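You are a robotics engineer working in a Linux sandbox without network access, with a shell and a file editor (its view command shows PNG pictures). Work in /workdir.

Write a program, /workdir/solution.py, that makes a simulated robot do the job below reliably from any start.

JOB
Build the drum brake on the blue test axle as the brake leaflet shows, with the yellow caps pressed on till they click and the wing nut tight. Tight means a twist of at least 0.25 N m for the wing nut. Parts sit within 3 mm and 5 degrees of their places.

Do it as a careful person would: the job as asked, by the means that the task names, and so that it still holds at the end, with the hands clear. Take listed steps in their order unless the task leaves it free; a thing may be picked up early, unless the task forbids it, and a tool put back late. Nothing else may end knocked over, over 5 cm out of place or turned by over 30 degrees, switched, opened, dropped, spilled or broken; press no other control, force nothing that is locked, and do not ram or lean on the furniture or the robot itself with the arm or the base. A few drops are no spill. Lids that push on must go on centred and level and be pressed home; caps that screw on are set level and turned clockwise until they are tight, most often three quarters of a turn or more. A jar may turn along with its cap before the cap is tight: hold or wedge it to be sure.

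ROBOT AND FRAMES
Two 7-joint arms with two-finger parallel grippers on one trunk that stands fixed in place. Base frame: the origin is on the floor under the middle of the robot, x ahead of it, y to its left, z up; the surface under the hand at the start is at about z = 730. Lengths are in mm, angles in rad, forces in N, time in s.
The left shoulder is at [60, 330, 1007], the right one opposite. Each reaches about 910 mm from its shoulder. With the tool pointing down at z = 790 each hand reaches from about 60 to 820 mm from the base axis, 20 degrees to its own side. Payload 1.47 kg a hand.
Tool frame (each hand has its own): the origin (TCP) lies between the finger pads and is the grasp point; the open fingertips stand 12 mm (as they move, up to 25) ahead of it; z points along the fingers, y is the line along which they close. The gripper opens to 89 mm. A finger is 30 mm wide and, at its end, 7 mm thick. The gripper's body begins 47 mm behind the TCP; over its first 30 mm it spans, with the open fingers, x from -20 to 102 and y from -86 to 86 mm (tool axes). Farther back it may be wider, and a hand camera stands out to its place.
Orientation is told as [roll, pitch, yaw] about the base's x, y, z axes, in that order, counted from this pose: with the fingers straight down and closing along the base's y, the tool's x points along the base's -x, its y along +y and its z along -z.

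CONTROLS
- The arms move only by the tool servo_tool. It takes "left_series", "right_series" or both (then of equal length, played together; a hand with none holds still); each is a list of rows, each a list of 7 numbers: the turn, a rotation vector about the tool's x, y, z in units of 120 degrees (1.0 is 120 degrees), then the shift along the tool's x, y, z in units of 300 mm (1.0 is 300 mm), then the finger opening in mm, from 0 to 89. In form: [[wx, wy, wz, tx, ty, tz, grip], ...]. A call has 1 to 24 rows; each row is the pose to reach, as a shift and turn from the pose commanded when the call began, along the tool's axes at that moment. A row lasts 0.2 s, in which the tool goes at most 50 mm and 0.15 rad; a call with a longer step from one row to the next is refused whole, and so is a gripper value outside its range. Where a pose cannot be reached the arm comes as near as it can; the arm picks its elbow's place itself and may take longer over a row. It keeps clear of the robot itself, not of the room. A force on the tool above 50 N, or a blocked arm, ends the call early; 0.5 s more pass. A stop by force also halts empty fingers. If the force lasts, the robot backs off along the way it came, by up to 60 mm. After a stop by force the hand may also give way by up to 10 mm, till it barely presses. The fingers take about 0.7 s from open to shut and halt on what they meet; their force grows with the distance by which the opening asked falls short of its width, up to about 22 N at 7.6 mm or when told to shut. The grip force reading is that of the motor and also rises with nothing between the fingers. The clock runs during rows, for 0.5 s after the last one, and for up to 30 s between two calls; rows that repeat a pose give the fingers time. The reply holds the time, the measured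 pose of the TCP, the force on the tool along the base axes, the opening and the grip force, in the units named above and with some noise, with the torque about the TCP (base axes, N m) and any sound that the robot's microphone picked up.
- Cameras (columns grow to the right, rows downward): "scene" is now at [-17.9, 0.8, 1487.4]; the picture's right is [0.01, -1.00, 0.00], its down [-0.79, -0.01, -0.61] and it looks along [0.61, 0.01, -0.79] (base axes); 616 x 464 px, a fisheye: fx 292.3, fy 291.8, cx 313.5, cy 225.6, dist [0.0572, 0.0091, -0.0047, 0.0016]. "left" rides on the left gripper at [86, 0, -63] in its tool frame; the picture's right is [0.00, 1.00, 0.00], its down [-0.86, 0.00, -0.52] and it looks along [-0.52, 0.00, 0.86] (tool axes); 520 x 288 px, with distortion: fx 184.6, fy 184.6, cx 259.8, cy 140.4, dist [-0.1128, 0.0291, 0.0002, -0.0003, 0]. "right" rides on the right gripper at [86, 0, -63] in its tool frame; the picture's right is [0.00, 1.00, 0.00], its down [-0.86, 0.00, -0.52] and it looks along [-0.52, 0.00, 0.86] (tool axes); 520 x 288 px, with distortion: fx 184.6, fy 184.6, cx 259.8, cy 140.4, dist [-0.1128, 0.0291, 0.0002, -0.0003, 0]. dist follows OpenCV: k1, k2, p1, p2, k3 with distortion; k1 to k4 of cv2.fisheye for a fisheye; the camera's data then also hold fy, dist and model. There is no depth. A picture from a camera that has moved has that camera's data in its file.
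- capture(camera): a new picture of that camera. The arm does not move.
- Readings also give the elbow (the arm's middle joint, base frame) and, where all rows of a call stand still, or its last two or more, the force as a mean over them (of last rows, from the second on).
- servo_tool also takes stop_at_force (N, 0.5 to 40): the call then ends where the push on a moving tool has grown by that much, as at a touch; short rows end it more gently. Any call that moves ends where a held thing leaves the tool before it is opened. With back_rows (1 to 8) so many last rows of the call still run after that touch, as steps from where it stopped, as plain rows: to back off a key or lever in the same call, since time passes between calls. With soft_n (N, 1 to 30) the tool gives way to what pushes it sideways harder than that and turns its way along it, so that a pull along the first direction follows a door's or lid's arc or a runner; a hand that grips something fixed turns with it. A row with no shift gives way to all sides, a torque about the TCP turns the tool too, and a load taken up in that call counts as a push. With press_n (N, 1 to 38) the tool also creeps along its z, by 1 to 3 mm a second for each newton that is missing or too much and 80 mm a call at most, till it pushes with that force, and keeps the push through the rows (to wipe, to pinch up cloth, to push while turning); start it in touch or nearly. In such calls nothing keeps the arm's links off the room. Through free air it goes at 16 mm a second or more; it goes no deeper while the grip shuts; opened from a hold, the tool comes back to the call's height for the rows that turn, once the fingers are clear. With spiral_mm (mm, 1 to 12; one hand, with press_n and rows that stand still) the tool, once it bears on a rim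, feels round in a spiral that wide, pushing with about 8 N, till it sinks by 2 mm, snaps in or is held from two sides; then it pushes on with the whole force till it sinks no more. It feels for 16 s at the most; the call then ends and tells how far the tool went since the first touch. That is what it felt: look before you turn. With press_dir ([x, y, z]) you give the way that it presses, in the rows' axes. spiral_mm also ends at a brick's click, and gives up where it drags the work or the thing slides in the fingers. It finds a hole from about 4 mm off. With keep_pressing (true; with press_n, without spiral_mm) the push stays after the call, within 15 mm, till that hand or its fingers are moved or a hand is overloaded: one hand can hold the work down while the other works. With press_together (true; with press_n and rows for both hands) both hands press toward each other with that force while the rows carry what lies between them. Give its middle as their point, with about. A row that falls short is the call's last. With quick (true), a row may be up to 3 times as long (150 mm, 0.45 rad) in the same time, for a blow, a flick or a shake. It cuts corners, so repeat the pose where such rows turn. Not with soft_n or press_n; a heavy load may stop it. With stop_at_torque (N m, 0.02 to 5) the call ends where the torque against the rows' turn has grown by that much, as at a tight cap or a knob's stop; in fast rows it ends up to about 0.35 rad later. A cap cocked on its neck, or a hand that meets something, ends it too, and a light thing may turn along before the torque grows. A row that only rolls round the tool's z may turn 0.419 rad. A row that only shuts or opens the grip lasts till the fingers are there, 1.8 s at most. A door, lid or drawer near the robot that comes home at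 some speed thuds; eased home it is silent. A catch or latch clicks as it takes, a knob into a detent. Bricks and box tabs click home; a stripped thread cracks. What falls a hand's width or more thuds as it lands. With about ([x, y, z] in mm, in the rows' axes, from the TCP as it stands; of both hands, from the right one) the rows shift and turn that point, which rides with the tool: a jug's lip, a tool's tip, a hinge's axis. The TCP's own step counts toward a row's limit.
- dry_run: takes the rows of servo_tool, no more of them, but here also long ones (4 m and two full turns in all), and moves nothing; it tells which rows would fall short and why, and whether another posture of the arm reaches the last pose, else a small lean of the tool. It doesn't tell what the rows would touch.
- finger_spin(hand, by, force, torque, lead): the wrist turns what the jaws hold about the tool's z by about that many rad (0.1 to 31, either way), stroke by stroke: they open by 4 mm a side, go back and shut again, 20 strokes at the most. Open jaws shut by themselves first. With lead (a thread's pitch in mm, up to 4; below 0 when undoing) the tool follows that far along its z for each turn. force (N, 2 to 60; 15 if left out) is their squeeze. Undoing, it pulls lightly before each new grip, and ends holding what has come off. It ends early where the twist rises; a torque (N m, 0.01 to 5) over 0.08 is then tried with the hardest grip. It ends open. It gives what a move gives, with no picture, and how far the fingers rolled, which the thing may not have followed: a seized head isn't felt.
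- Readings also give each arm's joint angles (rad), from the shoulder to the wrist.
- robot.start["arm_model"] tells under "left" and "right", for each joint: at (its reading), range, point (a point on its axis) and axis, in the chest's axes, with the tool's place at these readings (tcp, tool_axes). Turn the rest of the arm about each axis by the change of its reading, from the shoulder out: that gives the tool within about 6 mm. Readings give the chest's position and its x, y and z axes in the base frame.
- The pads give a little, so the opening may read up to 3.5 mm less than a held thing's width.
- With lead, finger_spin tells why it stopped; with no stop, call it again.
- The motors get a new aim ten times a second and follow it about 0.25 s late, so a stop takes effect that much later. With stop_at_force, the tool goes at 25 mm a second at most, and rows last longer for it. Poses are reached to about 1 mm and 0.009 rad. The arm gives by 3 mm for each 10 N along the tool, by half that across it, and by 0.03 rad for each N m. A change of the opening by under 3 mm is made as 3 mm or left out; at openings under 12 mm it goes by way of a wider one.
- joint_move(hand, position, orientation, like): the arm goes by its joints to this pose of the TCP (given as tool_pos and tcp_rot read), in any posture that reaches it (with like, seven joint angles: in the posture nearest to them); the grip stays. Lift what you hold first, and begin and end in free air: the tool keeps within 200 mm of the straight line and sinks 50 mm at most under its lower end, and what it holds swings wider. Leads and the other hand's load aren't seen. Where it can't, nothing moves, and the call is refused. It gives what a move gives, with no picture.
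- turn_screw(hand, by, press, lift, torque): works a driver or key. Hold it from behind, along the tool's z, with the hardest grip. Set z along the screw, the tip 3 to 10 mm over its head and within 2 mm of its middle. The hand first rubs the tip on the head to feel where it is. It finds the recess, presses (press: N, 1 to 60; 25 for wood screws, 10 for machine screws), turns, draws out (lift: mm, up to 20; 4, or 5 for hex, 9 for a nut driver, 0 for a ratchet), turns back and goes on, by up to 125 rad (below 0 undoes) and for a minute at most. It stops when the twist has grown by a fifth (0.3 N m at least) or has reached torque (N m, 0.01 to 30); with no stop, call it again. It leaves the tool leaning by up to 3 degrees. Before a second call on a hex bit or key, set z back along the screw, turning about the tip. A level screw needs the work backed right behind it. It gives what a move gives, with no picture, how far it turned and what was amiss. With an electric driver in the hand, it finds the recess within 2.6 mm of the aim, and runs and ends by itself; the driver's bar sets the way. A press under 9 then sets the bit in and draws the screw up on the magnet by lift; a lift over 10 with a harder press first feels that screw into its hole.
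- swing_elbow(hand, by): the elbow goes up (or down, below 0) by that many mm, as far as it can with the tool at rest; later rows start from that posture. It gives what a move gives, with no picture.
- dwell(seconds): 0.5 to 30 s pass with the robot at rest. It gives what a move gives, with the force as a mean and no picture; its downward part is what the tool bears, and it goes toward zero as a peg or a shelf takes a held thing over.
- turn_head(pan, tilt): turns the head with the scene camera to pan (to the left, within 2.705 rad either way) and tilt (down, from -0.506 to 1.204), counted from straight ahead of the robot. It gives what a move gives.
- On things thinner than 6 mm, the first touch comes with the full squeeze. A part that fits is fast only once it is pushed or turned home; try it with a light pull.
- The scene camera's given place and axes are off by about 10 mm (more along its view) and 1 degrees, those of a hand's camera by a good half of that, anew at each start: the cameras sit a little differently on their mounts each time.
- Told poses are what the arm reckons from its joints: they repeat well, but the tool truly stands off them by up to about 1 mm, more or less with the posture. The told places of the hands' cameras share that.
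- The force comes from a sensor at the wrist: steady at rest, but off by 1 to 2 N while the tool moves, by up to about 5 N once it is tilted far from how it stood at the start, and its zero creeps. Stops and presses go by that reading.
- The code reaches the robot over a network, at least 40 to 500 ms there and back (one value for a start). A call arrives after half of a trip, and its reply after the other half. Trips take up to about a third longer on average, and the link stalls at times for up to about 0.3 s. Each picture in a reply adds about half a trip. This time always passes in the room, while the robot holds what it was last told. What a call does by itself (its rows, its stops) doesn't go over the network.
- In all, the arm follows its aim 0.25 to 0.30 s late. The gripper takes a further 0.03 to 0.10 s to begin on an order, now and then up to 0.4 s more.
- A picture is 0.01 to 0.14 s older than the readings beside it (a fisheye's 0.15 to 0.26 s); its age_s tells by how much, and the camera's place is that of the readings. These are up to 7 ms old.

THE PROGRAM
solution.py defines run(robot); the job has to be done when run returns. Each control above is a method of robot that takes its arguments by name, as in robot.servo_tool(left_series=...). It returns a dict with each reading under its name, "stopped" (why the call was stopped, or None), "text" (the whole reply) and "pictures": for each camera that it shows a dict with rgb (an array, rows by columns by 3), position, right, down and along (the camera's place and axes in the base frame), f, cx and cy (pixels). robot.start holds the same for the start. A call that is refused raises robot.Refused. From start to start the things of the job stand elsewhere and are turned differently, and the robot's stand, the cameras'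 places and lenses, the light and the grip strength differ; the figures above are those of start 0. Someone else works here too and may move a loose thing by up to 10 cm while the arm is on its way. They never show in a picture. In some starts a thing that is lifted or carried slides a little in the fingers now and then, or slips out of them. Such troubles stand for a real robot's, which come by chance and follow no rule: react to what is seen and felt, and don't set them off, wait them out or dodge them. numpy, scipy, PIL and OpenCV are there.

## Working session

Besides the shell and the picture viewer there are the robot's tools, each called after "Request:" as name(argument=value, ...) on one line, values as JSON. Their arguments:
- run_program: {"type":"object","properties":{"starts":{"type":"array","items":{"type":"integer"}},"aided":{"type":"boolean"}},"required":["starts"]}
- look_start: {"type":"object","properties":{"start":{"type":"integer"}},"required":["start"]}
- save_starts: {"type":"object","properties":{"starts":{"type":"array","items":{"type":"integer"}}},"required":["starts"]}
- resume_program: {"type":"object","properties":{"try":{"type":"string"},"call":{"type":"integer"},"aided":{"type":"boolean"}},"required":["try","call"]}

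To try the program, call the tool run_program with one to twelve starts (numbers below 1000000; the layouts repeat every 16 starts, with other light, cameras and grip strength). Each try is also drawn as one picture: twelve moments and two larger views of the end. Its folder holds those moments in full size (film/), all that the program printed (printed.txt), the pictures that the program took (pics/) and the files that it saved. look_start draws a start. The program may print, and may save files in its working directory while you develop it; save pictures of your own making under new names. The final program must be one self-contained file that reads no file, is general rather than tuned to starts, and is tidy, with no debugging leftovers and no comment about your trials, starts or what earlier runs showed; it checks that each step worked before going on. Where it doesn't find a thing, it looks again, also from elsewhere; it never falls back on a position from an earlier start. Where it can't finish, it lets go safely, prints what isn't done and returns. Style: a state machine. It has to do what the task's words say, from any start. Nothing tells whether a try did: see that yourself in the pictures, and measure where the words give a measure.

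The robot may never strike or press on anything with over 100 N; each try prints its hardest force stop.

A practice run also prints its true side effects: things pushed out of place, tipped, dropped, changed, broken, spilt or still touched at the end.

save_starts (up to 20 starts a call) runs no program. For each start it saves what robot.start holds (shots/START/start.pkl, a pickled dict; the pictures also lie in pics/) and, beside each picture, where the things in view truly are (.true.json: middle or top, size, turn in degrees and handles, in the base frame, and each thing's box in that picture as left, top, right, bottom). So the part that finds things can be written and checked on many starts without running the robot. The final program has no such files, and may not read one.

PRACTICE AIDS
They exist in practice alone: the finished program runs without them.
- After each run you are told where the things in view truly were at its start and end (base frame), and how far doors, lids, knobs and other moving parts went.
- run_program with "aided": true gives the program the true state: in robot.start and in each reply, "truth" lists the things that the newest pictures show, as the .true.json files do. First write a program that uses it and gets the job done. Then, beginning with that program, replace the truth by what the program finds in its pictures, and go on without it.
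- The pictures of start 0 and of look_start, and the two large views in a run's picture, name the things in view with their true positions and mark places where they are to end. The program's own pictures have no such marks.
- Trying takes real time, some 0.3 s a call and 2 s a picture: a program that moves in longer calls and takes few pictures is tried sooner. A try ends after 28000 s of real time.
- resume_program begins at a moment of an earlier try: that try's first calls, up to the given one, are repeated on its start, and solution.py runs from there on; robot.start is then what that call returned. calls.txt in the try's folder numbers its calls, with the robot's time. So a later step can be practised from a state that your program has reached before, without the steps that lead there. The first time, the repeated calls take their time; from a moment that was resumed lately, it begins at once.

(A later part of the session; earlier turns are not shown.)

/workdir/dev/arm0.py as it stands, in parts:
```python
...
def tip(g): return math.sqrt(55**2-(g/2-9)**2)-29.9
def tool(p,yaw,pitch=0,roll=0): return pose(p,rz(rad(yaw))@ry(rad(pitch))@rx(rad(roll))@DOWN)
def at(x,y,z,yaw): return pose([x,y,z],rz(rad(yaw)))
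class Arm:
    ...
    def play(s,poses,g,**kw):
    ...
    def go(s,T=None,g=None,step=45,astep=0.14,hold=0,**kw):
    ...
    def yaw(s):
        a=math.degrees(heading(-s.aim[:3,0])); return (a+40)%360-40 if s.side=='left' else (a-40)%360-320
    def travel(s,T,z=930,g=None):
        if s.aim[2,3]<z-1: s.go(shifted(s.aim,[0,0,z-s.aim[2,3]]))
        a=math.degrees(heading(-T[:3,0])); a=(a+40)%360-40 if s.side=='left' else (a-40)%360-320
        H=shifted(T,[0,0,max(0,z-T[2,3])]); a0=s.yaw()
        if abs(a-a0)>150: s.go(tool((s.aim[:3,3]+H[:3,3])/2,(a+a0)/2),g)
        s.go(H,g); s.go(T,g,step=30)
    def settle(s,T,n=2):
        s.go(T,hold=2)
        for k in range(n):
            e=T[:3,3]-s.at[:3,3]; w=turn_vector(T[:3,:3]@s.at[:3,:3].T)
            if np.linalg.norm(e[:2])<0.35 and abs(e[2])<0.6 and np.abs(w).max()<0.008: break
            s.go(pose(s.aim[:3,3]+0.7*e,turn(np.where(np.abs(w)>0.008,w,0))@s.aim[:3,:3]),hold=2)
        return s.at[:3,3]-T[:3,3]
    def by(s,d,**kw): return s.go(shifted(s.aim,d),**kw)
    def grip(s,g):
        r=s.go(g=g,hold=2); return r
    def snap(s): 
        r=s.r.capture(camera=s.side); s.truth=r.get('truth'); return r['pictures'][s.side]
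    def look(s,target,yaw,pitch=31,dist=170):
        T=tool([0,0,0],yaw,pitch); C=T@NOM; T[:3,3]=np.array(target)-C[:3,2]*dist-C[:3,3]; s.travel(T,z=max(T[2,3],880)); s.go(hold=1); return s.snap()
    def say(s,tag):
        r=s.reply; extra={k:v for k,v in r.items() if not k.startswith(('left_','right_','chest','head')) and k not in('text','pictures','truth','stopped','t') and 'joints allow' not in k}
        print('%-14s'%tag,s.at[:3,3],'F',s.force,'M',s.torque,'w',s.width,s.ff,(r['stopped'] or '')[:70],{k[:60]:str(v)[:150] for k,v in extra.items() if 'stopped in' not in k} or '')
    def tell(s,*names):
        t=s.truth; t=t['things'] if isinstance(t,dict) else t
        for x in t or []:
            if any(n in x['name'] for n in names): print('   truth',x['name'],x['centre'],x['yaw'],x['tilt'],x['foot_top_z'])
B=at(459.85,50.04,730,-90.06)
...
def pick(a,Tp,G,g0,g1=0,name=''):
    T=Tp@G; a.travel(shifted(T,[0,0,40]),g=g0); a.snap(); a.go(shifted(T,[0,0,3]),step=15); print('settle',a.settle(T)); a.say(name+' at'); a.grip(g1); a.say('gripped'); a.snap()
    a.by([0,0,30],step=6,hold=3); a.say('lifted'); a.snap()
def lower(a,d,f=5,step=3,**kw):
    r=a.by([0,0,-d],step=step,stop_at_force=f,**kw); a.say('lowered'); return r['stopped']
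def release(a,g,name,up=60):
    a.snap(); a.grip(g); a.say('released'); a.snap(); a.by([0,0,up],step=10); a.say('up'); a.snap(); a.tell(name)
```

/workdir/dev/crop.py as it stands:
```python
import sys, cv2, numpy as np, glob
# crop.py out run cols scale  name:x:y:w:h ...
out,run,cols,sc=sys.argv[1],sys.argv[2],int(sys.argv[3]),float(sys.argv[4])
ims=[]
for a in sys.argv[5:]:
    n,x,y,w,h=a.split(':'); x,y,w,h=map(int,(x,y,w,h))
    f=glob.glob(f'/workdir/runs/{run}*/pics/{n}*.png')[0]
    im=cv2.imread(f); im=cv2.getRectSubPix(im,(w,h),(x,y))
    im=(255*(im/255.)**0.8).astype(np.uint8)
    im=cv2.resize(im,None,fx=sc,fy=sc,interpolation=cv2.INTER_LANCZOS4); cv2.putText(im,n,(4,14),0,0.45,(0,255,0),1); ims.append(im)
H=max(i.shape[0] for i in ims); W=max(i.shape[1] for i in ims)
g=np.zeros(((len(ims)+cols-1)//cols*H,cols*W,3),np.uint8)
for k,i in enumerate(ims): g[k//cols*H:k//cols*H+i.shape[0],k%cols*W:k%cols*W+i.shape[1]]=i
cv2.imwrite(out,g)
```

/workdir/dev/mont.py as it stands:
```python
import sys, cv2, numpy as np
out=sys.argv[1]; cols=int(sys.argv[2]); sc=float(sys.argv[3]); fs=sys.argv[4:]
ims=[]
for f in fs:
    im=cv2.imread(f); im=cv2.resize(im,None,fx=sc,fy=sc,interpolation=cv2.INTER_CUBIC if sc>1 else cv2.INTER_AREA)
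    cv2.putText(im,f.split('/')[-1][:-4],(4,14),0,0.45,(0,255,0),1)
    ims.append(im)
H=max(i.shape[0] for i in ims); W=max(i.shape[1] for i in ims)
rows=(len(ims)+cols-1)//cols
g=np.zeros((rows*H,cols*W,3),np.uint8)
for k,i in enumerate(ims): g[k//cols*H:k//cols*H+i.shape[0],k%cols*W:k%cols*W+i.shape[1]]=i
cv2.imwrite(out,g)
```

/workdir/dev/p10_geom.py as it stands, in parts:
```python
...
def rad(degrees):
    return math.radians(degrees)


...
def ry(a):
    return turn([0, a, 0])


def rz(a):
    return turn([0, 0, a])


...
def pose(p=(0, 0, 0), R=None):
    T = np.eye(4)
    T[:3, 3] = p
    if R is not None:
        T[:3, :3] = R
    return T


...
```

Request:
run_program(starts=[48,96], aided=true)

```text
start 48: the program ran to its end; ended at 352 s after 275 calls; force stops 0; side effects: none; picture: runs/014_start48/film.png
truly, at the start (base frame, mm): backing plate middle [354.0, 282.0, 749.0], turned 97.0 degrees; brake cam middle [375.0, 116.0, 752.0], turned 75.0 degrees; leading shoe middle [314.0, -53.0, 741.0], turned -180.0 degrees; trailing shoe middle [334.0, -175.0, 741.0], turned -5.0 degrees; return spring middle [528.0, 171.0, 735.0], turned 45.0 degrees; return spring middle [452.0, -276.0, 745.0], turned -153.0 degrees; link plate middle [523.0, -154.0, 749.0], turned -91.0 degrees; axle sleeve middle [590.0, 21.0, 744.0], turned 95.0 degrees; brake drum middle [564.0, 301.0, 756.0], turned -96.0 degrees; axle washer middle [524.0, -91.0, 749.0], turned -91.0 degrees; pin cap middle [674.0, -294.0, 736.0], turned -129.0 degrees; pin cap middle [376.0, -319.0, 736.0], turned 67.0 degrees; wing nut middle [596.0, -311.0, 744.0], turned 92.0 degrees; brake parts board middle [523.0, -179.0, 747.0], turned -91.0 degrees
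truly, at the end (base frame, mm): backing plate middle [460.0, 40.0, 779.0], turned -90.0 degrees; brake cam middle [418.0, 50.0, 767.0], turned 91.0 degrees; leading shoe middle [462.0, 20.0, 776.0], turned -87.0 degrees; trailing shoe middle [461.0, 81.0, 776.0], turned -91.0 degrees; return spring middle [433.0, 50.0, 781.0], turned 91.0 degrees; return spring middle [478.0, 49.0, 779.0], turned -80.0 degrees; link plate middle [501.0, 50.0, 788.0], turned -90.0 degrees; axle sleeve middle [590.0, 21.0, 744.0], turned 95.0 degrees; brake drum middle [564.0, 301.0, 756.0], turned -96.0 degrees; axle washer middle [524.0, -91.0, 749.0], turned -91.0 degrees; pin cap middle [674.0, -294.0, 736.0], turned -129.0 degrees; pin cap middle [376.0, -319.0, 736.0], turned 67.0 degrees; wing nut middle [596.0, -311.0, 744.0], turned 92.0 degrees; brake parts board middle [523.0, -179.0, 747.0], turned -91.0 degrees; red tape gun middle [443.0, 492.0, 759.0], turned 5.0 degrees; brake leaflet middle [769.0, -9.0, 863.0], turned -86.0 degrees
truly, parts that move: brown carton right bottom flap turns from 90 (shut) to 0 (open) degrees: -0 at the start, -0 to -0 on the way, -0 at the end; brown carton back bottom flap turns from 90 (shut) to 0 (open) degrees: 0 at the start, 0 to 0 on the way, 0 at the end; brown carton back wall turns from 90 (shut) to 0 (open) degrees: 178 at the start, 178 to 178 on the way, 178 at the end
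ed        [461.7 102.4 803.7] F [0. 0. 2.] M [-0.09  0.   -0.03] w 9.9 27.3  
swung          [459.3 101.4 803.8] F [1.5 2.4 2.2] M [-0.24  0.05  0.02] w 9.9 26.5  
released       [458.8 101.3 804.2] F [-0.3  2.1  3.2] M [-0.23  0.02 -0.02] w 16.0 0.0  
up             [459.5 101.4 892. ] F [ 0.3  0.2 -0.5] M [-0.01  0.04 -0.01] w 16.0 0.1  
   truth trailing shoe [460.0, 81.0, 776.0] -91.0 0 [765.0, 787.0]
settle [ 0.08 -0.03 -0.27]
spring at      [ 451.6 -276.4  757. ] F [0.4 0.2 0. ] M [-0.01  0.04 -0.01] w 88.7 0.0  
gripped        [ 451.6 -276.4  757.2] F [ 0.3 -0.1  0.1] M [0.03 0.03 0.  ] w 79.2 26.6  
lifted         [ 451.4 -275.9  787. ] F [ 0.3  0.1 -0.2] M [ 0.    0.04 -0.02] w 79.2 26.8  
[-0.45 -0.22  0.33]
lowered        [481.8  50.  808.5] F [ 0.4 -0.1 -0.1] M [0.02 0.04 0.  ] w 79.2 26.4  
released       [481.8  50.1 808.6] F [ 0.4  0.2 -0.1] M [-0.01  0.04 -0.01] w 86.0 0.1  
up             [482.1  49.8 878.7] F [ 0.4  0.3 -0.1] M [-0.03  0.05 -0.02] w 86.0 0.0  
   truth return spring [528.0, 171.0, 735.0] 45.0 0 [730.0, 740.0]
   truth return spring [478.0, 49.0, 779.0] -79.0 4 [772.0, 786.0]
settle [ 0.11 -0.49  0.11]
spring at      [512.2 154.6 756.6] F [ 0.1  0.3 -0.1] M [-0.03  0.02 -0.01] w 23.5 0.1  
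gripped        [512.2 154.6 756.6] F [ 0.   0.1 -0.1] M [-0.01  0.01 -0.01] w 11.2 26.9  
lifted         [511.5 154.5 786.4] F [ 0.4  0.1 -0.4] M [ 0.    0.05 -0.01] w 11.2 26.5  
[-0.13  0.14  0.31]
lowered        [437.8  26.6 817.5] F [ 0.4  0.2 -0.3] M [ 0.    0.05 -0.01] w 11.2 27.0  
released       [437.7  26.8 817.7] F [ 0.3  0.1 -0.4] M [0.   0.03 0.  ] w 15.3 0.1  
up             [437.7  27.1 887.9] F [ 0.4  0.3 -0.5] M [-0.03  0.04 -0.01] w 15.3 0.1  
   truth return spring [433.0, 50.0, 781.0] 92.0 67 [774.0, 788.0]
   truth return spring [478.0, 49.0, 779.0] -79.0 4 [772.0, 786.0]
settle [-0.04  0.19  0.5 ]
link at        [ 523.  -154.1  772.6] F [ 0.3  0.1 -0.2] M [ 0.    0.04 -0.01] w 29.9 0.1  
gripped        [ 523.  -154.2  772.6] F [ 0.3  0.  -0.2] M [ 0.02  0.03 -0.01] w 17.3 26.7  
lifted         [ 523.1 -154.1  802.3] F [ 0.3  0.2 -0.4] M [-0.02  0.05 -0.01] w 17.3 26.8  
[0.05 0.6  0.2 ]
lowered        [501.2  50.5 817. ] F [ 0.3  0.2 -0.5] M [-0.01  0.04 -0.01] w 16.7 27.2  
released       [501.2  50.4 817. ] F [ 0.3  0.2 -0.4] M [ 0.01  0.03 -0.01] w 24.1 0.0  
up             [501.4  50.5 887.3] F [ 0.3  0.1 -0.6] M [ 0.01  0.04 -0.02] w 24.1 0.0  
   truth link plate [501.0, 50.0, 788.0] -90.0 0 [787.0, 790.0]
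end

start 96: the program ran to its end; ended at 358 s after 272 calls; force stops 0; side effects: none; picture: runs/014_start96/film.png
truly, at the start (base frame, mm): backing plate middle [354.0, 282.0, 749.0], turned 97.0 degrees; brake cam middle [375.0, 116.0, 752.0], turned 75.0 degrees; leading shoe middle [314.0, -53.0, 741.0], turned -180.0 degrees; trailing shoe middle [334.0, -175.0, 741.0], turned -5.0 degrees; return spring middle [528.0, 171.0, 735.0], turned 45.0 degrees; return spring middle [452.0, -276.0, 745.0], turned -153.0 degrees; link plate middle [523.0, -154.0, 749.0], turned -91.0 degrees; axle sleeve middle [590.0, 21.0, 744.0], turned 95.0 degrees; brake drum middle [564.0, 301.0, 756.0], turned -96.0 degrees; axle washer middle [524.0, -91.0, 749.0], turned -91.0 degrees; pin cap middle [674.0, -294.0, 736.0], turned -129.0 degrees; pin cap middle [376.0, -319.0, 736.0], turned 67.0 degrees; wing nut middle [596.0, -311.0, 744.0], turned 92.0 degrees; brake leaflet middle [769.0, -9.0, 863.0], turned -86.0 degrees; brake parts board middle [523.0, -179.0, 747.0], turned -91.0 degrees
truly, at the end (base frame, mm): backing plate middle [460.0, 40.0, 779.0], turned -89.0 degrees; brake cam middle [417.0, 50.0, 767.0], turned 91.0 degrees; leading shoe middle [461.0, 20.0, 776.0], turned -87.0 degrees; trailing shoe middle [460.0, 81.0, 776.0], turned -91.0 degrees; return spring middle [437.0, 48.0, 784.0], turned 92.0 degrees; return spring middle [482.0, 51.0, 780.0], turned -89.0 degrees; link plate middle [501.0, 51.0, 788.0], turned -90.0 degrees; axle sleeve middle [590.0, 21.0, 744.0], turned 95.0 degrees; brake drum middle [564.0, 301.0, 756.0], turned -96.0 degrees; axle washer middle [524.0, -91.0, 749.0], turned -91.0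 degrees; pin cap middle [674.0, -294.0, 736.0], turned -129.0 degrees; pin cap middle [376.0, -319.0, 736.0], turned 67.0 degrees; wing nut middle [596.0, -311.0, 744.0], turned 92.0 degrees; brake parts board middle [523.0, -179.0, 747.0], turned -91.0 degrees; red tape gun middle [443.0, 492.0, 759.0], turned 5.0 degrees; brake leaflet middle [769.0, -9.0, 863.0], turned -86.0 degrees
truly, parts that move: brown carton right bottom flap turns from 90 (shut) to 0 (open) degrees: -0 at the start, -0 to -0 on the way, -0 at the end; brown carton back bottom flap turns from 90 (shut) to 0 (open) degrees: 0 at the start, 0 to 0 on the way, 0 at the end; brown carton back wall turns from 90 (shut) to 0 (open) degrees: 178 at the start, 178 to 178 on the way, 178 at the end
d        [461.6 102.1 803.2] F [-0.7 -2.3  1.3] M [-0.19 -0.06 -0.13] w 10.1 28.0  
swung          [460.2 100.8 803.8] F [ 2.5 -1.   2.3] M [-0.29 -0.01  0.  ] w 10.1 28.1  
released       [459.8 100.9 804.1] F [-0.5  1.4  1.3] M [-0.18 -0.01 -0.02] w 16.0 0.1  
up             [459.  101.9 892.2] F [-0.1  0.6 -0.1] M [-0.09 -0.01  0.  ] w 16.0 0.1  
   truth trailing shoe [460.0, 81.0, 776.0] -91.0 0 [765.0, 787.0]
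settle [1.18 0.47 0.53]
spring at      [ 452.7 -275.9  757.8] F [-0.3  0.3 -0.1] M [-0.06 -0.05  0.  ] w 88.9 0.1  
gripped        [ 452.8 -275.9  757.9] F [-1.   0.5  2.8] M [-0.14  0.05  0.  ] w 79.2 27.5  
lifted         [ 451.6 -276.1  786.5] F [ 0.2  0.4 -0.4] M [-0.08  0.03  0.01] w 79.2 28.2  
[-0.05  0.28  0.43]
lowered        [481.7  50.5 808.7] F [-0.1  0.5 -0.1] M [-0.08 -0.02  0.01] w 79.2 27.4  
released       [481.6  50.5 808.7] F [-0.2  0.5  0. ] M [-0.09 -0.03  0.01] w 86.2 0.0  
up             [481.7  49.7 879. ] F [ 0.1  0.6 -0.2] M [-0.1  0.   0. ] w 86.2 0.0  
   truth return spring [528.0, 171.0, 735.0] 45.0 0 [730.0, 740.0]
   truth return spring [482.0, 51.0, 780.0] -89.0 0 [775.0, 785.0]
settle [ 0.11 -0.29 -0.59]
spring at      [512.2 154.8 755.9] F [-0.3  0.4  0. ] M [-0.08 -0.06  0.01] w 23.8 0.0  
gripped        [512.8 154.9 756.9] F [0.  0.6 0.1] M [-0.1  -0.03  0.  ] w 11.3 27.6  
lifted         [512.7 154.7 786.5] F [ 0.1  0.3 -0.4] M [-0.05  0.    0.  ] w 11.3 27.9  
[ 0.07 -0.36  0.11]
lowered        [437.6  27.2 817.7] F [0.  0.3 0.1] M [-0.05 -0.01  0.01] w 11.3 27.9  
released       [437.6  27.2 818. ] F [0.  0.3 0.2] M [-0.06 -0.01  0.01] w 15.2 0.1  
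up             [437.7  28.  888. ] F [-0.1  0.3 -0.4] M [-0.06 -0.03  0.  ] w 15.2 0.1  
   truth return spring [437.0, 48.0, 784.0] 92.0 6 [775.0, 793.0]
   truth return spring [482.0, 51.0, 780.0] -89.0 0 [775.0, 785.0]
settle [0.16 0.19 0.3 ]
link at        [ 523.2 -154.1  772.4] F [-0.1  0.2  0.2] M [-0.05 -0.02  0.01] w 30.0 0.0  
gripped        [ 523.2 -154.1  772.3] F [0.2 0.3 0.2] M [-0.05  0.02  0.  ] w 16.8 27.9  
lifted         [ 523.4 -154.3  801.9] F [-0.3  0.4 -0.3] M [-0.08 -0.06  0.  ] w 16.8 28.4  
[-0.45  0.6   0.1 ]
lowered        [501.7  50.7 817.1] F [ 0.1  0.2 -0.1] M [-0.05  0.    0.  ] w 16.8 27.9  
released       [501.6  50.8 817.3] F [0.1 0.6 0.2] M [-0.11  0.    0.01] w 24.2 0.0  
up             [501.6  50.7 887.4] F [-0.1  0.3 -0.1] M [-0.07 -0.03  0.  ] w 24.2 0.0  
   truth link plate [501.0, 51.0, 788.0] -90.0 0 [787.0, 790.0]
end
```

```bash
cd /workdir; head -40 runs/014_start48/printed.txt | cut -c1-150 | grep -v -e settle -e " at " -e "^up"; python3 - <<'EOF'
import glob
fs=sorted(glob.glob('/workdir/runs/014_start96/pics/*right.png'))
print(len(fs),' '.join(f.split('/')[-1][:3] for f in fs))
EOF
```

```text
gripped        [355.1 270.4 764.5] F [-0.3  0.   0. ] M [ 0.12 -0.03  0.04] w 27.9 26.6  
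lifted         [355.1 270.6 794.5] F [ 0.4 -0.2 -2.7] M [0.02 0.05 0.  ] w 27.9 27.2  
[ 0.15 -0.24 -0.19]
lowered        [459.6  50.3 862.3] F [ 0.  -0.3 -2.4] M [0.04 0.   0.  ] w 27.9 26.7  
lowered        [459.7  50.4 817.2] F [-0.1 -0.1 -2.9] M [ 0.03 -0.02  0.  ] w 27.9 27.1  
lowered        [460.   49.9 805.2] F [ 0.2  0.3 -2.5] M [-0.05  0.03  0.01] w 27.9 27.0  
lowered        [460.2  49.8 794.4] F [ 0.3 -0.6 -0.8] M [0.04 0.   0.  ] w 27.9 26.3  
released       [460.2  49.8 793.4] F [ 0.3 -0.3 -0.1] M [0.04 0.04 0.  ] w 39.4 0.0  
   truth backing plate [460.0, 39.0, 779.0] -90.0 0 [760.0, 798.0]
   truth link plate [523.0, -154.0, 749.0] -91.0 0 [748.0, 751.0]
gripped        [374.8 116.5 784.5] F [0.4 0.3 0.1] M [-0.02  0.05 -0.01] w 8.2 27.1  
lifted         [375.5 116.  814.5] F [ 0.2  0.  -0.7] M [ 0.    0.03 -0.01] w 8.2 27.0  
[ 0.55  0.52 -0.14]
lowered        [418.2  50.1 814.9] F [ 0.3  0.1 -0.5] M [-0.02  0.05 -0.02] w 8.2 26.6  
lowered        [418.5  50.6 799.6] F [0.2 0.4 0.5] M [-0.01  0.01 -0.01] w 8.2 26.8 stopped in row 7 (right hand): the force on the tool changed by as
released       [418.5  50.6 799.6] F [0.3 0.2 0. ] M [-0.02  0.05 -0.01] w 20.1 0.0  
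   truth brake cam [419.0, 51.0, 767.0] 90.0 0 [745.0, 789.0]
gripped        [291.8 -51.8 765.9] F [0.3 0.  0. ] M [-0.01  0.05 -0.02] w 9.9 26.8  
lifted         [292.3 -52.2 796. ] F [ 0.4  0.1 -0.8] M [-0.01  0.07 -0.02] w 9.9 27.0  
[-0.26 -0.2   0.13]
lowered        [460.8  -2.4 826.7] F [ 0.2  0.1 -0.8] M [-0.01  0.01 -0.02] w 9.9 27.6  
lowered        [461.6  -2.2 803.5] F [ 0.2 -0.1  0. ] M [ 0.02  0.03 -0.01] w 9.9 26.7 stopped in row 9 (right hand): the force on the tool changed by
swung          [460.1  -1.1 804.6] F [-0.1 -0.3 -0.4] M [0.06 0.02 0.  ] w 9.9 26.2  
released       [460.4  -1.2 805. ] F [ 0.6 -0.6  1.2] M [ 0.08  0.01 -0.04] w 16.0 0.0  
   truth leading shoe [461.0, 19.0, 776.0] -88.0 0 [765.0, 787.0]
gripped        [ 311.7 -174.   765.3] F [0. 0. 0.] M [ 0.02  0.   -0.01] w 9.9 27.0  
lifted         [ 311.4 -174.2  795.5] F [ 0.3  0.3 -0.8] M [-0.03  0.07 -0.01] w 9.9 27.1  
[0.33 0.32 0.53]
lowered        [461.7 102.5 827.2] F [ 0.2  0.2 -0.8] M [-0.01  0.02 -0.01] w 9.9 26.8  
62 000 042 048 053 060 063 071 075 077 079 084 090 095 100 102 108 113 115 117 122 128 133 138 145 147 155 162 164 166 172 178 183 188 194 196 203 205 207 209 215 220 226 230 237 239 246 248 251 253 257 262 268 272 279 281 288 290 292 295 299 304 309
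```

```bash
cd /workdir; python3 dev/crop.py pics/m.png 014_start96 3 2.3 178:260:140:200:150 220:260:140:200:150 262:260:140:200:150 304:260:140:200:150 309:260:140:200:150 299:260:140:200:150;  python3 dev/mont.py pics/m2.png 3 0.9 runs/014_start96/pics/{196,203,207,239,246,251,281,288,292}_right.png
```

```text
(no output)
```

View /workdir/pics/m.png

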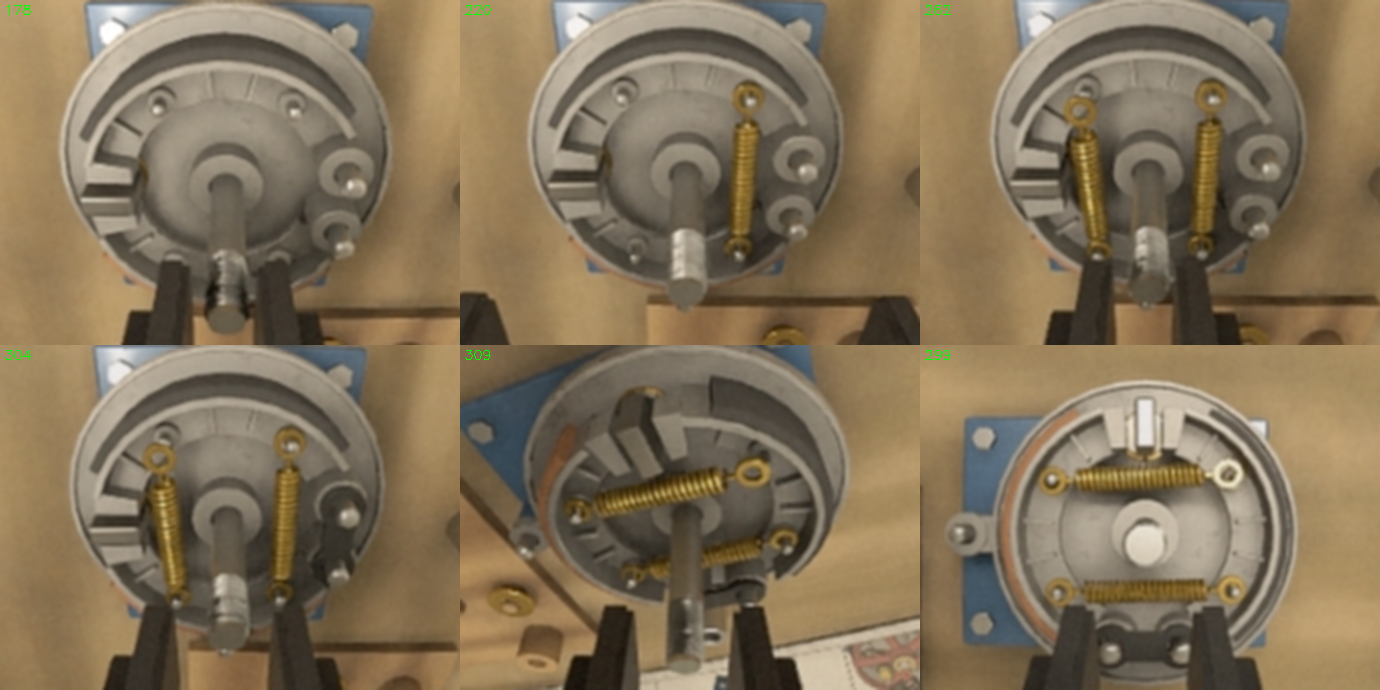

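View /workdir/pics/m2.png

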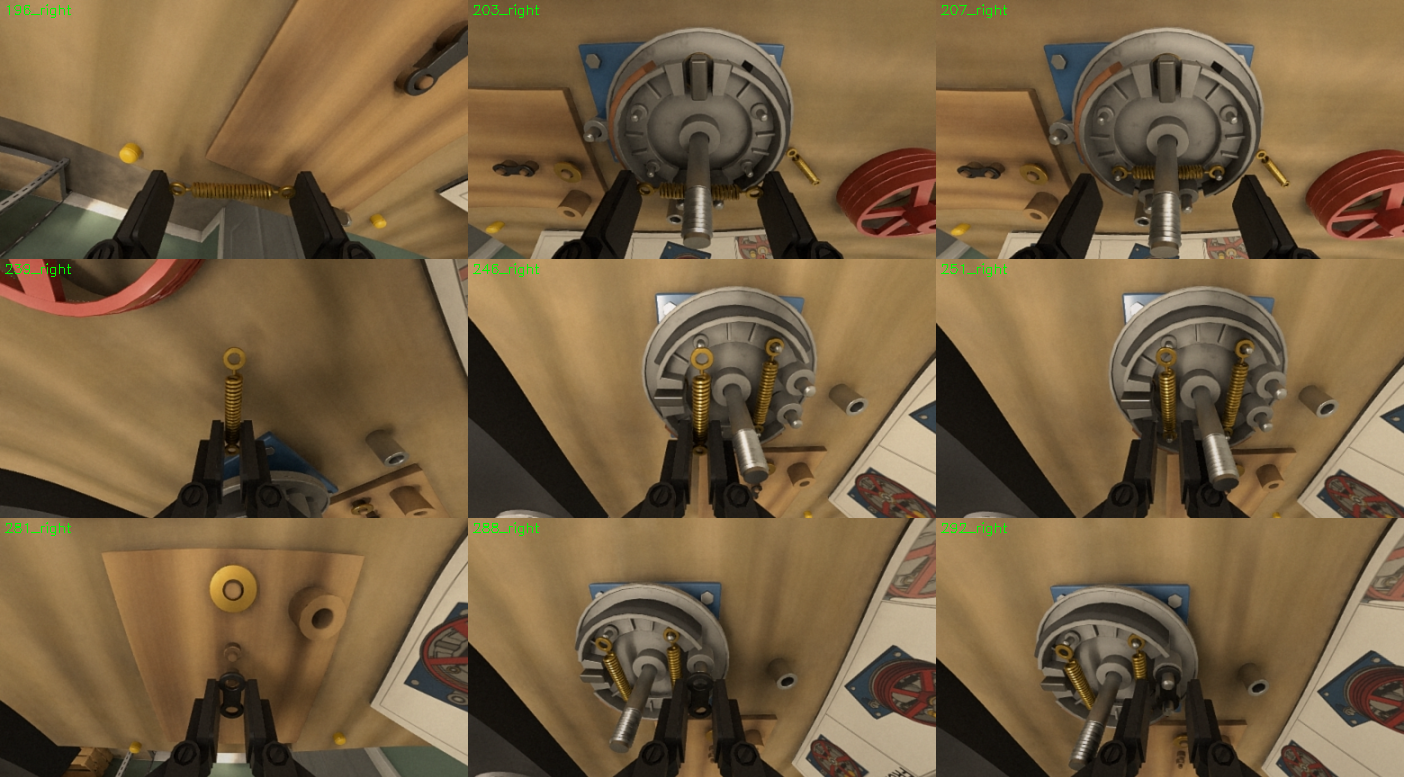

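```bash
cd /workdir
tail -3 runs/014_start96/calls.txt; cat > dev/ex10.py <<'EOF'
def run(robot):
    L=Arm(robot,'left'); R=Arm(robot,'right')
    def views():
        R.look(B[:3,3]+[0,0,55],0); R.look(B[:3,3]+[0,0,55],-90,0); R.look(B[:3,3]+[0,0,55],-20,-15)
    for rows in ([[0,0,0,-2,0,0,89]],[[0,0,0,0.1,0,0,89],[0,0,0,-2,0,0,89],[0,0,0,0,0,0,89]],[[0,0,-1.4,0,0,0,89]],[[0,1.2,0,0,0,0,89]]):
        print({k:v for k,v in robot.dry_run(right_series=rows).items() if k in('text','stopped')})
    for k,(p,sx) in enumerate((((376.09,-319.17),1),((674,-294),-1))):
        G=tool([0,0,2.5+tip(15)],0)
        pick(R,at(*p,730,-90),G,28,name='cap')
        T=B@at(sx*13,42,72,0)@G; R.travel(T,z=930); print(R.settle(T)); R.snap()
        lower(R,14,f=3,step=2); R.snap()
        for j in range(4):
            lower(R,2.5,f=15,step=1.25)
        R.by([0,0,5],step=2); R.say('pull')
        release(R,24,'cap',up=70)
    views()
    G=tool([0,0,14+tip(22)],90)
    pick(R,at(590.27,21.5,730,-90),G,36,name='sleeve')
    T=B@at(0,0,113,0)@G; R.travel(T,z=930); print(R.settle(T)); R.snap()
    lower(R,15); lower(R,56); release(R,28,'sleeve',up=90); views()
    R.travel(tool([330,-380,1000],0))
    G=tool([0,0,41+tip(30)],90)
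    pick(L,at(564.07,300.08,730,-95.48),G,45,name='drum')
    T=B@at(0,0,113,0)@G; L.travel(T,z=T[2,3]+5); print(L.settle(T)); L.snap()
    lower(L,32); L.snap(); lower(L,15); lower(L,30); release(L,40,'drum',up=70)
    L.travel(tool([300,380,1000],0)); views()
    G=tool([0,0,-1+tip(30)],90)
    pick(R,at(523.9,-91.18,748,-90),G,42,name='washer')
    T=B@at(0,0,114,0)@G; R.travel(T,z=T[2,3]+5); print(R.settle(T)); R.snap()
    lower(R,22); release(R,38,'washer',up=70); views()
    G=tool([0,0,3+tip(23)],0)
    pick(R,pose([595.71,-310.87,730.7],rz(rad(91.78))@ry(rad(2.7))),G,34,name='nut')
    T=B@at(0,0,114,0)@G; R.travel(T,z=T[2,3]+5); print(R.settle(T)); R.snap()
    lower(R,12,f=3,step=2); R.snap(); R.tell('nut'); R.by([0,0,0.1])
EOF
cat dev/p10_geom.py dev/arm0.py dev/ex10.py > solution.py
```

```text
270 356.4 s servo_tool
271 357.5 s servo_tool
272 357.7 s capture
```

Request:
resume_program(try="014_start96", call=271, aided=true)

```text
start 96: the program ran to its end; ended at 651 s after 228 calls; force stops 0; side effects: brake nut is still touched; picture: runs/015_start96/film.png
truly, at the start (base frame, mm): backing plate middle [354.0, 282.0, 749.0], turned 97.0 degrees; brake cam middle [375.0, 116.0, 752.0], turned 75.0 degrees; leading shoe middle [314.0, -53.0, 741.0], turned -180.0 degrees; trailing shoe middle [334.0, -175.0, 741.0], turned -5.0 degrees; return spring middle [528.0, 171.0, 735.0], turned 45.0 degrees; return spring middle [452.0, -276.0, 745.0], turned -153.0 degrees; link plate middle [523.0, -154.0, 749.0], turned -91.0 degrees; axle sleeve middle [590.0, 21.0, 744.0], turned 95.0 degrees; brake drum middle [564.0, 301.0, 756.0], turned -96.0 degrees; axle washer middle [524.0, -91.0, 749.0], turned -91.0 degrees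; pin cap middle [674.0, -294.0, 736.0], turned -129.0 degrees; pin cap middle [376.0, -319.0, 736.0], turned 67.0 degrees; wing nut middle [596.0, -311.0, 744.0], turned 92.0 degrees; brake leaflet middle [769.0, -9.0, 863.0], turned -86.0 degrees; brake parts board middle [523.0, -179.0, 747.0], turned -91.0 degrees
truly, at the end (base frame, mm): backing plate middle [460.0, 39.0, 779.0], turned -89.0 degrees; brake cam middle [417.0, 50.0, 767.0], turned 91.0 degrees; leading shoe middle [461.0, 20.0, 776.0], turned -87.0 degrees; trailing shoe middle [460.0, 80.0, 776.0], turned -91.0 degrees; return spring middle [437.0, 47.0, 784.0], turned 92.0 degrees; return spring middle [482.0, 51.0, 780.0], turned -89.0 degrees; link plate middle [501.0, 50.0, 788.0], turned -89.0 degrees; axle sleeve middle [460.0, 50.0, 790.0], turned 91.0 degrees; brake drum middle [460.0, 50.0, 796.0], turned -90.0 degrees; axle washer middle [459.0, 50.0, 823.0], turned -90.0 degrees; pin cap middle [501.0, 64.0, 796.0], turned -128.0 degrees; pin cap middle [502.0, 38.0, 796.0], turned 68.0 degrees; wing nut middle [460.0, 50.0, 847.0], turned -90.0 degrees; brake parts board middle [523.0, -179.0, 747.0], turned -91.0 degrees; brake leaflet middle [769.0, -9.0, 863.0], turned -86.0 degrees; red tape gun middle [443.0, 492.0, 759.0], turned 5.0 degrees
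truly, parts that move: brown carton right bottom flap turns from 90 (shut) to 0 (open) degrees: -0 at the start, -0 to -0 on the way, -0 at the end; brown carton back bottom flap turns from 90 (shut) to 0 (open) degrees: 0 at the start, 0 to 0 on the way, 0 at the end
s muc 
lowered        [460.2  50.  820.4] F [ 0.1  0.3 -0.7] M [-0.05  0.01  0.01] w 21.8 27.9  
released       [460.1  50.  820.3] F [ 0.   0.3 -0.3] M [-0.07  0.    0.01] w 28.1 0.0  
up             [459.7  49.7 910.8] F [ 0.3  0.5 -0.7] M [-0.09  0.03  0.  ] w 28.1 0.0  
   truth axle sleeve [460.0, 50.0, 790.0] 91.0 0 [776.0, 804.0]
settle [-0.17  0.32  0.13]
drum at        [563.9 300.4 795.9] F [-0.1 -0.2  0.3] M [ 0.03 -0.01 -0.01] w 44.5 0.0  
gripped        [563.9 300.5 796. ] F [-0.5  0.3  1.3] M [ 0.2  -0.04  0.08] w 30.0 27.6  
lifted         [563.7 300.1 825.5] F [-0.1 -0.3 -3.5] M [ 0.03 -0.02  0.  ] w 30.0 28.1  
[-0.25  0.26  0.03]
lowered        [460.4  49.9 876.8] F [-0.1 -0.2 -3.1] M [ 0.03 -0.01 -0.02] w 30.0 28.1  
lowered        [460.2  49.6 861.1] F [-0.2  0.3 -3.2] M [ 0.03 -0.01 -0.01] w 30.0 27.7  
lowered        [460.6  50.2 835.7] F [-0.1 -0.2 -2.6] M [ 0.06 -0.02  0.01] w 30.0 28.0 stopped in row 10 (left hand): the force on the tool changed by as muc 
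released       [460.6  50.1 835.7] F [-0.2 -0.3  0.1] M [ 0.05 -0.04  0.  ] w 39.8 0.1  
up             [460.5  50.  905.6] F [-0.1  0.   0.4] M [ 0.01  0.01 -0.02] w 39.8 0.0  
   truth brake drum [460.0, 50.0, 796.0] -90.0 0 [770.0, 822.0]
settle [-0.4  -0.32 -0.17]
washer at      [523.5 -91.5 771.6] F [ 0.4  0.4 -0.8] M [-0.06  0.06  0.01] w 42.1 0.0  
gripped        [523.6 -91.5 771.6] F [ 0.3  0.6 -0.9] M [-0.09  0.05  0.01] w 30.0 28.1  
lifted         [523.5 -91.5 801.3] F [ 0.5  0.7 -0.6] M [-0.13  0.07  0.01] w 30.0 27.7  
[0.35 0.46 0.53]
lowered        [460.3  50.  861.9] F [-0.3 -0.2  0.3] M [-0.07  0.04  0.  ] w 30.0 28.1 stopped in row 5 (right hand): the force on the tool changed by as muc 
released       [460.2  50.  861.6] F [ 0.4  0.4 -0.7] M [-0.07  0.06  0.01] w 37.8 0.1  
up             [460.5  50.3 932.1] F [ 0.3  0.4 -0.9] M [-0.07  0.04  0.01] w 37.8 0.1  
   truth axle washer [459.0, 50.0, 823.0] -90.0 0 [822.0, 824.0]
settle [ 0.13 -0.75  0.39]
nut at         [ 595.8 -310.3  759.1] F [ 0.4  0.5 -0.9] M [-0.08  0.06  0.01] w 33.9 0.1  
gripped        [ 595.7 -310.3  759.1] F [ 0.2  0.1 -0.7] M [-0.06  0.04  0.01] w 23.0 27.9  
lifted         [ 596.2 -309.9  788.7] F [ 0.1  0.6 -1.3] M [-0.11  0.02  0.  ] w 23.0 27.8  
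[ 0.25  0.06 -0.04]
lowered        [460.2  49.9 862.6] F [ 0.4  0.5 -0.4] M [-0.08  0.03  0.01] w 22.6 27.7 stopped in row 6 (right hand): the force on the tool changed by as muc 
   truth wing nut [460.0, 50.0, 847.0] -90.0 0 [835.0, 860.0]
```

```bash
cd /workdir; head -42 runs/015_start96/printed.txt | cut -c1-420 | grep -v -e settle -e " at  " -e "^up" | sed 's/stopped in row \([0-9]*\) (right hand): the force on the tool changed by as muc/STOP/'; tail -2 runs/015_start96/calls.txt; ls runs/015_start96/pics/*.png | xargs -n1 basename | sed 's/.png//;s/_right//' | tr '\n' ' '
```

```text
{'stopped': None, 'text': 'right hand would fall short: row 1 (row 1: the arm is stretched; short by 250.0 mm and 0.0 rad; no clear posture reaches the last pose from here)'}
{'stopped': None, 'text': 'right hand would fall short: row 2, 3 (row 2: the arm is stretched; short by 250.0 mm and 0.0 rad; another posture of the arm reaches the last pose)'}
{'stopped': None, 'text': 'right hand would fall short: row 1 (row 1: joint 7 at its end (1 is at the shoulder); short by 0.0 mm and 0.995 rad; another posture of the arm reaches the last pose)'}
{'stopped': None, 'text': 'right hand would fall short: row 1 (row 1: the arm is stretched; short by 1.0 mm and 0.559 rad; no clear posture reaches the last pose from here; it does with the tool turned by [-0.157, 0.052, -0.209] rad about the base axes)'}
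gripped        [ 376.7 -319.5  757.9] F [ 0.2  0.6 -0.2] M [-0.11  0.03  0.01] w 14.8 27.7  
lifted         [ 376.3 -319.4  788.3] F [ 0.   0.5 -0.1] M [-0.08  0.    0.  ] w 14.8 27.8  
[ 0.46 -0.1  -0.28]
lowered        [502.1  37.2 819.1] F [-0.2  0.2  0.4] M [-0.07 -0.04  0.  ] w 14.8 27.9 STOP 
lowered        [502.4  37.5 818.9] F [-0.6  0.2  3.5] M [-0.11  0.    0.  ] w 14.8 27.7  
lowered        [503.5  37.4 817.6] F [ 0.6 -0.3  5.6] M [-0.1  -0.07  0.  ] w 14.8 28.3  
lowered        [503.9  37.5 816.9] F [ 0.2 -0.6  8.2] M [-0.1  -0.04  0.  ] w 14.8 27.9  
lowered        [503.8  37.  815.9] F [-1.3 -1.3 11.3] M [-0.14  0.09  0.01] w 14.8 28.5  {'heard': 'snap'}
pull           [502.8  37.1 816.8] F [ 0.3 -0.2  4.7] M [-0.07  0.04  0.01] w 14.8 28.0  
released       [502.   37.2 817.9] F [-0.1  0.4 -0.1] M [-0.08 -0.01  0.  ] w 23.8 0.1  
!! right None [501.5  37.  883.7] [503.9  37.5 889.4]
   truth pin cap [674.0, -294.0, 736.0] -129.0 0 [730.0, 742.0]
   truth pin cap [502.0, 38.0, 796.0] 67.0 0 [790.0, 802.0]
gripped        [ 674.5 -294.4  758.1] F [0.3 0.3 0.3] M [-0.06  0.04  0.  ] w 14.8 27.6  
lifted         [ 674.6 -294.   787.9] F [-0.1  0.2 -0.1] M [-0.05 -0.02  0.  ] w 14.8 28.1  
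[ 0.44  0.1  -0.68]
lowered        [501.9  63.7 819.3] F [-0.1  0.3  0.6] M [-0.05  0.01 -0.01] w 14.8 27.2 STOP 
lowered        [502.2  63.8 819. ] F [-0.6 -0.1  3.2] M [-0.06  0.02 -0.01] w 14.8 27.9  
lowered        [503.2  64.1 817.9] F [0.5 0.3 5. ] M [0.   0.01 0.  ] w 14.8 27.8  
lowered        [503.5  64.  816.7] F [ 0.5 -0.5  7.6] M [-0.1  -0.04  0.  ] w 14.8 27.8  
lowered        [503.5  63.9 816. ] F [-0.8 -1.6 10.6] M [-0.15  0.09  0.  ] w 14.8 28.0  {'heard': 'snap'}
pull           [502.8  63.8 816.7] F [-0.5  0.   5. ] M [-0.05  0.03 -0.01] w 14.8 28.0  
released       [501.7  63.6 818. ] F [ 0.1  0.1 -0.3] M [-0.03  0.    0.  ] w 24.2 0.1  
!! right None [502.1  63.8 884.2] [503.5  64.  889.2]
   truth pin cap [501.0, 64.0, 796.0] -128.0 0 [790.0, 802.0]
   truth pin cap [502.0, 38.0, 796.0] 68.0 0 [790.0, 802.0]
gripped        [590.   20.8 768.9] F [-0.1  0.2 -0.3] M [-0.06 -0.01  0.  ] w 21.8 27.6  
lifted         [590.3  21.2 799.1] F [ 0.3  0.3 -0.5] M [-0.06  0.04  0.  ] w 21.8 27.9  
[0.15 0.56 0.04]
lowered        [460.   50.4 876.3] F [-0.1  0.1 -0.6] M [-0.04 -0.01  0.01] w 21.8 28.3 STOP 
498 649.6 s capture
499 650.6 s servo_tool
318 324 326 334 336 342 344 346 351 357 359 367 369 375 377 379 384 389 394 398 405 407 414 417 419 421 426 431 436 442_left 449_left 451_left 458_left 460_left 463_left 465_left 468_left 475 480 485 489 496 498 505 507 509 511 515 521 526 531 537 539 546 548 
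```

```bash
cd /workdir
cat > dev/ex11.py <<'EOF'
def run(robot):
    L=Arm(robot,'left'); R=Arm(robot,'right'); R.g=0
    P=R.aim[:3,3].copy()
    def tr():
        R.snap(); R.tell('nut')
    for k in range(4):
        R.go(pose(R.aim[:3,3],rz(rad(-45))@R.aim[:3,:3]),astep=0.2,press_n=3,stop_at_torque=0.2); R.say('turn'); tr()
    print(R.reply['text'])
    for s in range(3):
        R.grip(58); R.go(tool([P[0],P[1],R.aim[2,3]],-180),astep=0.4); R.go(tool([P[0],P[1],R.aim[2,3]],-90),astep=0.4); R.grip(0); R.say('regrip'); tr()
        for k in range(2):
            R.go(pose(R.aim[:3,3]-[0,0,1],rz(rad(-90))@R.aim[:3,:3]),astep=0.14,stop_at_torque=0.2); R.say('turn'); tr()
EOF
cat dev/p10_geom.py dev/arm0.py dev/ex11.py > solution.py
```

```text
(no output)
```

Request:
resume_program(try="015_start96", call=499, aided=true)

```text
start 96: the program ran to its end; ended at 699 s after 35 calls; force stops 0; side effects: brake nut is still touched; picture: runs/016_start96/film.png
truly, at the start (base frame, mm): backing plate middle [354.0, 282.0, 749.0], turned 97.0 degrees; brake cam middle [375.0, 116.0, 752.0], turned 75.0 degrees; leading shoe middle [314.0, -53.0, 741.0], turned -180.0 degrees; trailing shoe middle [334.0, -175.0, 741.0], turned -5.0 degrees; return spring middle [528.0, 171.0, 735.0], turned 45.0 degrees; return spring middle [452.0, -276.0, 745.0], turned -153.0 degrees; link plate middle [523.0, -154.0, 749.0], turned -91.0 degrees; axle sleeve middle [590.0, 21.0, 744.0], turned 95.0 degrees; brake drum middle [564.0, 301.0, 756.0], turned -96.0 degrees; axle washer middle [524.0, -91.0, 749.0], turned -91.0 degrees; pin cap middle [674.0, -294.0, 736.0], turned -129.0 degrees; pin cap middle [376.0, -319.0, 736.0], turned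 67.0 degrees; wing nut middle [596.0, -311.0, 744.0], turned 92.0 degrees; brake leaflet middle [769.0, -9.0, 863.0], turned -86.0 degrees; brake parts board middle [523.0, -179.0, 747.0], turned -91.0 degrees
truly, at the end (base frame, mm): backing plate middle [460.0, 39.0, 779.0], turned -89.0 degrees; brake cam middle [417.0, 50.0, 767.0], turned 91.0 degrees; leading shoe middle [461.0, 20.0, 776.0], turned -87.0 degrees; trailing shoe middle [460.0, 80.0, 776.0], turned -91.0 degrees; return spring middle [437.0, 47.0, 784.0], turned 92.0 degrees; return spring middle [482.0, 51.0, 780.0], turned -89.0 degrees; link plate middle [501.0, 50.0, 788.0], turned -89.0 degrees; axle sleeve middle [460.0, 50.0, 790.0], turned 91.0 degrees; brake drum middle [460.0, 50.0, 796.0], turned -90.0 degrees; axle washer middle [459.0, 50.0, 823.0], turned -90.0 degrees; pin cap middle [501.0, 64.0, 796.0], turned -128.0 degrees; pin cap middle [502.0, 38.0, 796.0], turned 68.0 degrees; wing nut middle [460.0, 50.0, 844.0], turned -91.0 degrees; brake parts board middle [523.0, -179.0, 747.0], turned -91.0 degrees; brake leaflet middle [769.0, -9.0, 863.0], turned -86.0 degrees; red tape gun middle [443.0, 492.0, 759.0], turned 5.0 degrees
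truly, parts that move: brown carton right bottom flap turns from 90 (shut) to 0 (open) degrees: -0 at the start, -0 to -0 on the way, -0 at the end
859.0]
turn           [460.4  49.3 862. ] F [ 0.  -2.1  2.3] M [-0.14  0.1   0.06] w 22.6 27.7  
   truth wing nut [460.0, 50.0, 847.0] 135.0 0 [834.0, 859.0]
turn           [460.1  49.2 861.8] F [-0.4 -1.8  2.2] M [-0.11  0.07  0.05] w 22.6 27.9  
   truth wing nut [460.0, 50.0, 847.0] 89.0 0 [834.0, 859.0]
t: 657.6
left_tool_pos: [299.7, 379.7, 999.3]
left_tcp_rot: [0.0, -0.004, -0.003]
left_wrist_force: [-0.1, -0.1, 0.0]
left_ft_torque: [0.01, -0.01, -0.01]
left_gripper_width: 39.8
left_finger_force: 0.0
left_joint angles: [1.005, -1.288, -0.709, 2.55, -0.689, 1.744, -2.517]
left_elbow: [-56.0, 577.1, 1126.9]
right_tool_pos: [460.1, 49.2, 861.8]
right_tcp_rot: [-0.004, 0.004, 1.56]
right_wrist_force: [-0.4, -1.8, 2.2]
right_ft_torque: [-0.11, 0.07, 0.05]
right_gripper_width: 22.6
right_finger_force: 27.9
right_joint angles: [1.723, 0.787, -1.203, 1.801, 0.806, 1.145, 1.827]
right_elbow: [75.1, -104.0, 1199.9]
right joints allow a turn about the tool's z of: [1.396, -5.411]
chest position: [-0.1, -0.1, 1007.0]
chest axes: [[1.0, 0.0, 0.0001], [0.0, 1.0, 0.0001], [-0.0001, -0.0001, 1.0]]
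head pan, tilt: [0.061, 1.054]
regrip         [460.2  51.4 860.9] F [-0.1  0.3 -1.2] M [-0.07  0.05  0.01] w 22.6 27.7  
   truth wing nut [460.0, 50.0, 847.0] 89.0 0 [834.0, 859.0]
turn           [462.   49.6 860.7] F [ 3.5 -1.5 -0.4] M [-0.06  0.02  0.04] w 22.6 28.0  
   truth wing nut [460.0, 50.0, 846.0] -1.0 0 [834.0, 859.0]
turn           [460.3  47.8 860.2] F [-1.4 -5.2  2.7] M [-0.23  0.11  0.05] w 22.6 27.8  
   truth wing nut [460.0, 50.0, 846.0] -90.0 0 [833.0, 858.0]
regrip         [460.3  51.5 859. ] F [ 0.7  1.  -0.7] M [-0.15  0.08  0.  ] w 22.6 28.0  
   truth wing nut [460.0, 50.0, 846.0] -90.0 0 [833.0, 858.0]
turn           [461.9  49.6 858.7] F [ 3.6 -2.3  0.2] M [-0.06  0.06  0.05] w 22.6 28.0  
   truth wing nut [460.0, 50.0, 845.0] 179.0 0 [833.0, 858.0]
turn           [460.3  47.8 858.2] F [-0.8 -4.8  2.6] M [-0.26  0.1   0.04] w 22.6 27.9  
   truth wing nut [460.0, 50.0, 845.0] 89.0 0 [832.0, 857.0]
regrip         [460.2  51.4 857.2] F [ 1.5  0.7 -1. ] M [-0.1   0.13  0.  ] w 22.6 28.0  
   truth wing nut [460.0, 50.0, 845.0] 89.0 0 [832.0, 857.0]
turn           [461.9  49.7 856.8] F [ 3.7 -2.6  0.8] M [-0.09  0.    0.05] w 22.6 27.5  
   truth wing nut [460.0, 50.0, 844.0] -1.0 0 [832.0, 857.0]
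turn           [460.4  47.9 856.5] F [-1.5 -5.8  4.9] M [-0.21  0.13  0.05] w 22.6 27.8  
   truth wing nut [460.0, 50.0, 844.0] -91.0 0 [831.0, 856.0]
```

```bash
cd /workdir; head -12 runs/016_start96/printed.txt | cut -c1-900
```

```text
turn           [460.7  50.1 862.5] F [-1.5 -1.   3.3] M [-0.14  0.07  0.06] w 22.6 27.7  
   truth wing nut [460.0, 50.0, 847.0] -135.0 0 [835.0, 860.0]
turn           [460.8  49.8 862.3] F [ 0.3 -1.4  3.2] M [-0.18  0.09  0.06] w 22.6 27.8  
   truth wing nut [460.0, 50.0, 847.0] 180.0 0 [834.0, 859.0]
turn           [460.4  49.3 862. ] F [ 0.  -2.1  2.3] M [-0.14  0.1   0.06] w 22.6 27.7  
   truth wing nut [460.0, 50.0, 847.0] 135.0 0 [834.0, 859.0]
turn           [460.1  49.2 861.8] F [-0.4 -1.8  2.2] M [-0.11  0.07  0.05] w 22.6 27.9  
   truth wing nut [460.0, 50.0, 847.0] 89.0 0 [834.0, 859.0]
t: 657.6
left_tool_pos: [299.7, 379.7, 999.3]
left_tcp_rot: [0.0, -0.004, -0.003]
left_wrist_force: [-0.1, -0.1, 0.0]
```

```bash
cd /workdir; tail -2 runs/016_start96/calls.txt; cat > dev/ex12.py <<'EOF'
def run(robot):
    L=Arm(robot,'left'); R=Arm(robot,'right'); R.g=0
    P=np.array([460.2,49.8]); z=R.aim[2,3]
    def tr():
        R.snap(); R.tell('nut','washer','drum')
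    for s in range(12):
        R.grip(58); R.go(tool([*P,z],-180),astep=0.4); R.settle(tool([*P,z],-90)); R.grip(0)
        A=R.aim.copy()
        r=R.play([pose(A[:3,3]-[0,0,0.9*k/12],rz(rad(-15*k))@A[:3,:3]) for k in range(1,13)],0,stop_at_torque=0.12); R.say('turn'); z-=0.9
        if r['stopped']: print(r['stopped']); break
    tr()
    for k in range(14):
        R.go(pose(R.aim[:3,3],rz(rad(-2))@R.aim[:3,:3]),hold=2); R.say('%.1f'%R.yaw())
        if R.torque[2]>0.6: break
    tr(); R.grip(58); R.say('open'); tr()
EOF
cat dev/p10_geom.py dev/arm0.py dev/ex12.py > solution.py
```

```text
533 699.1 s servo_tool
534 699.3 s capture
```

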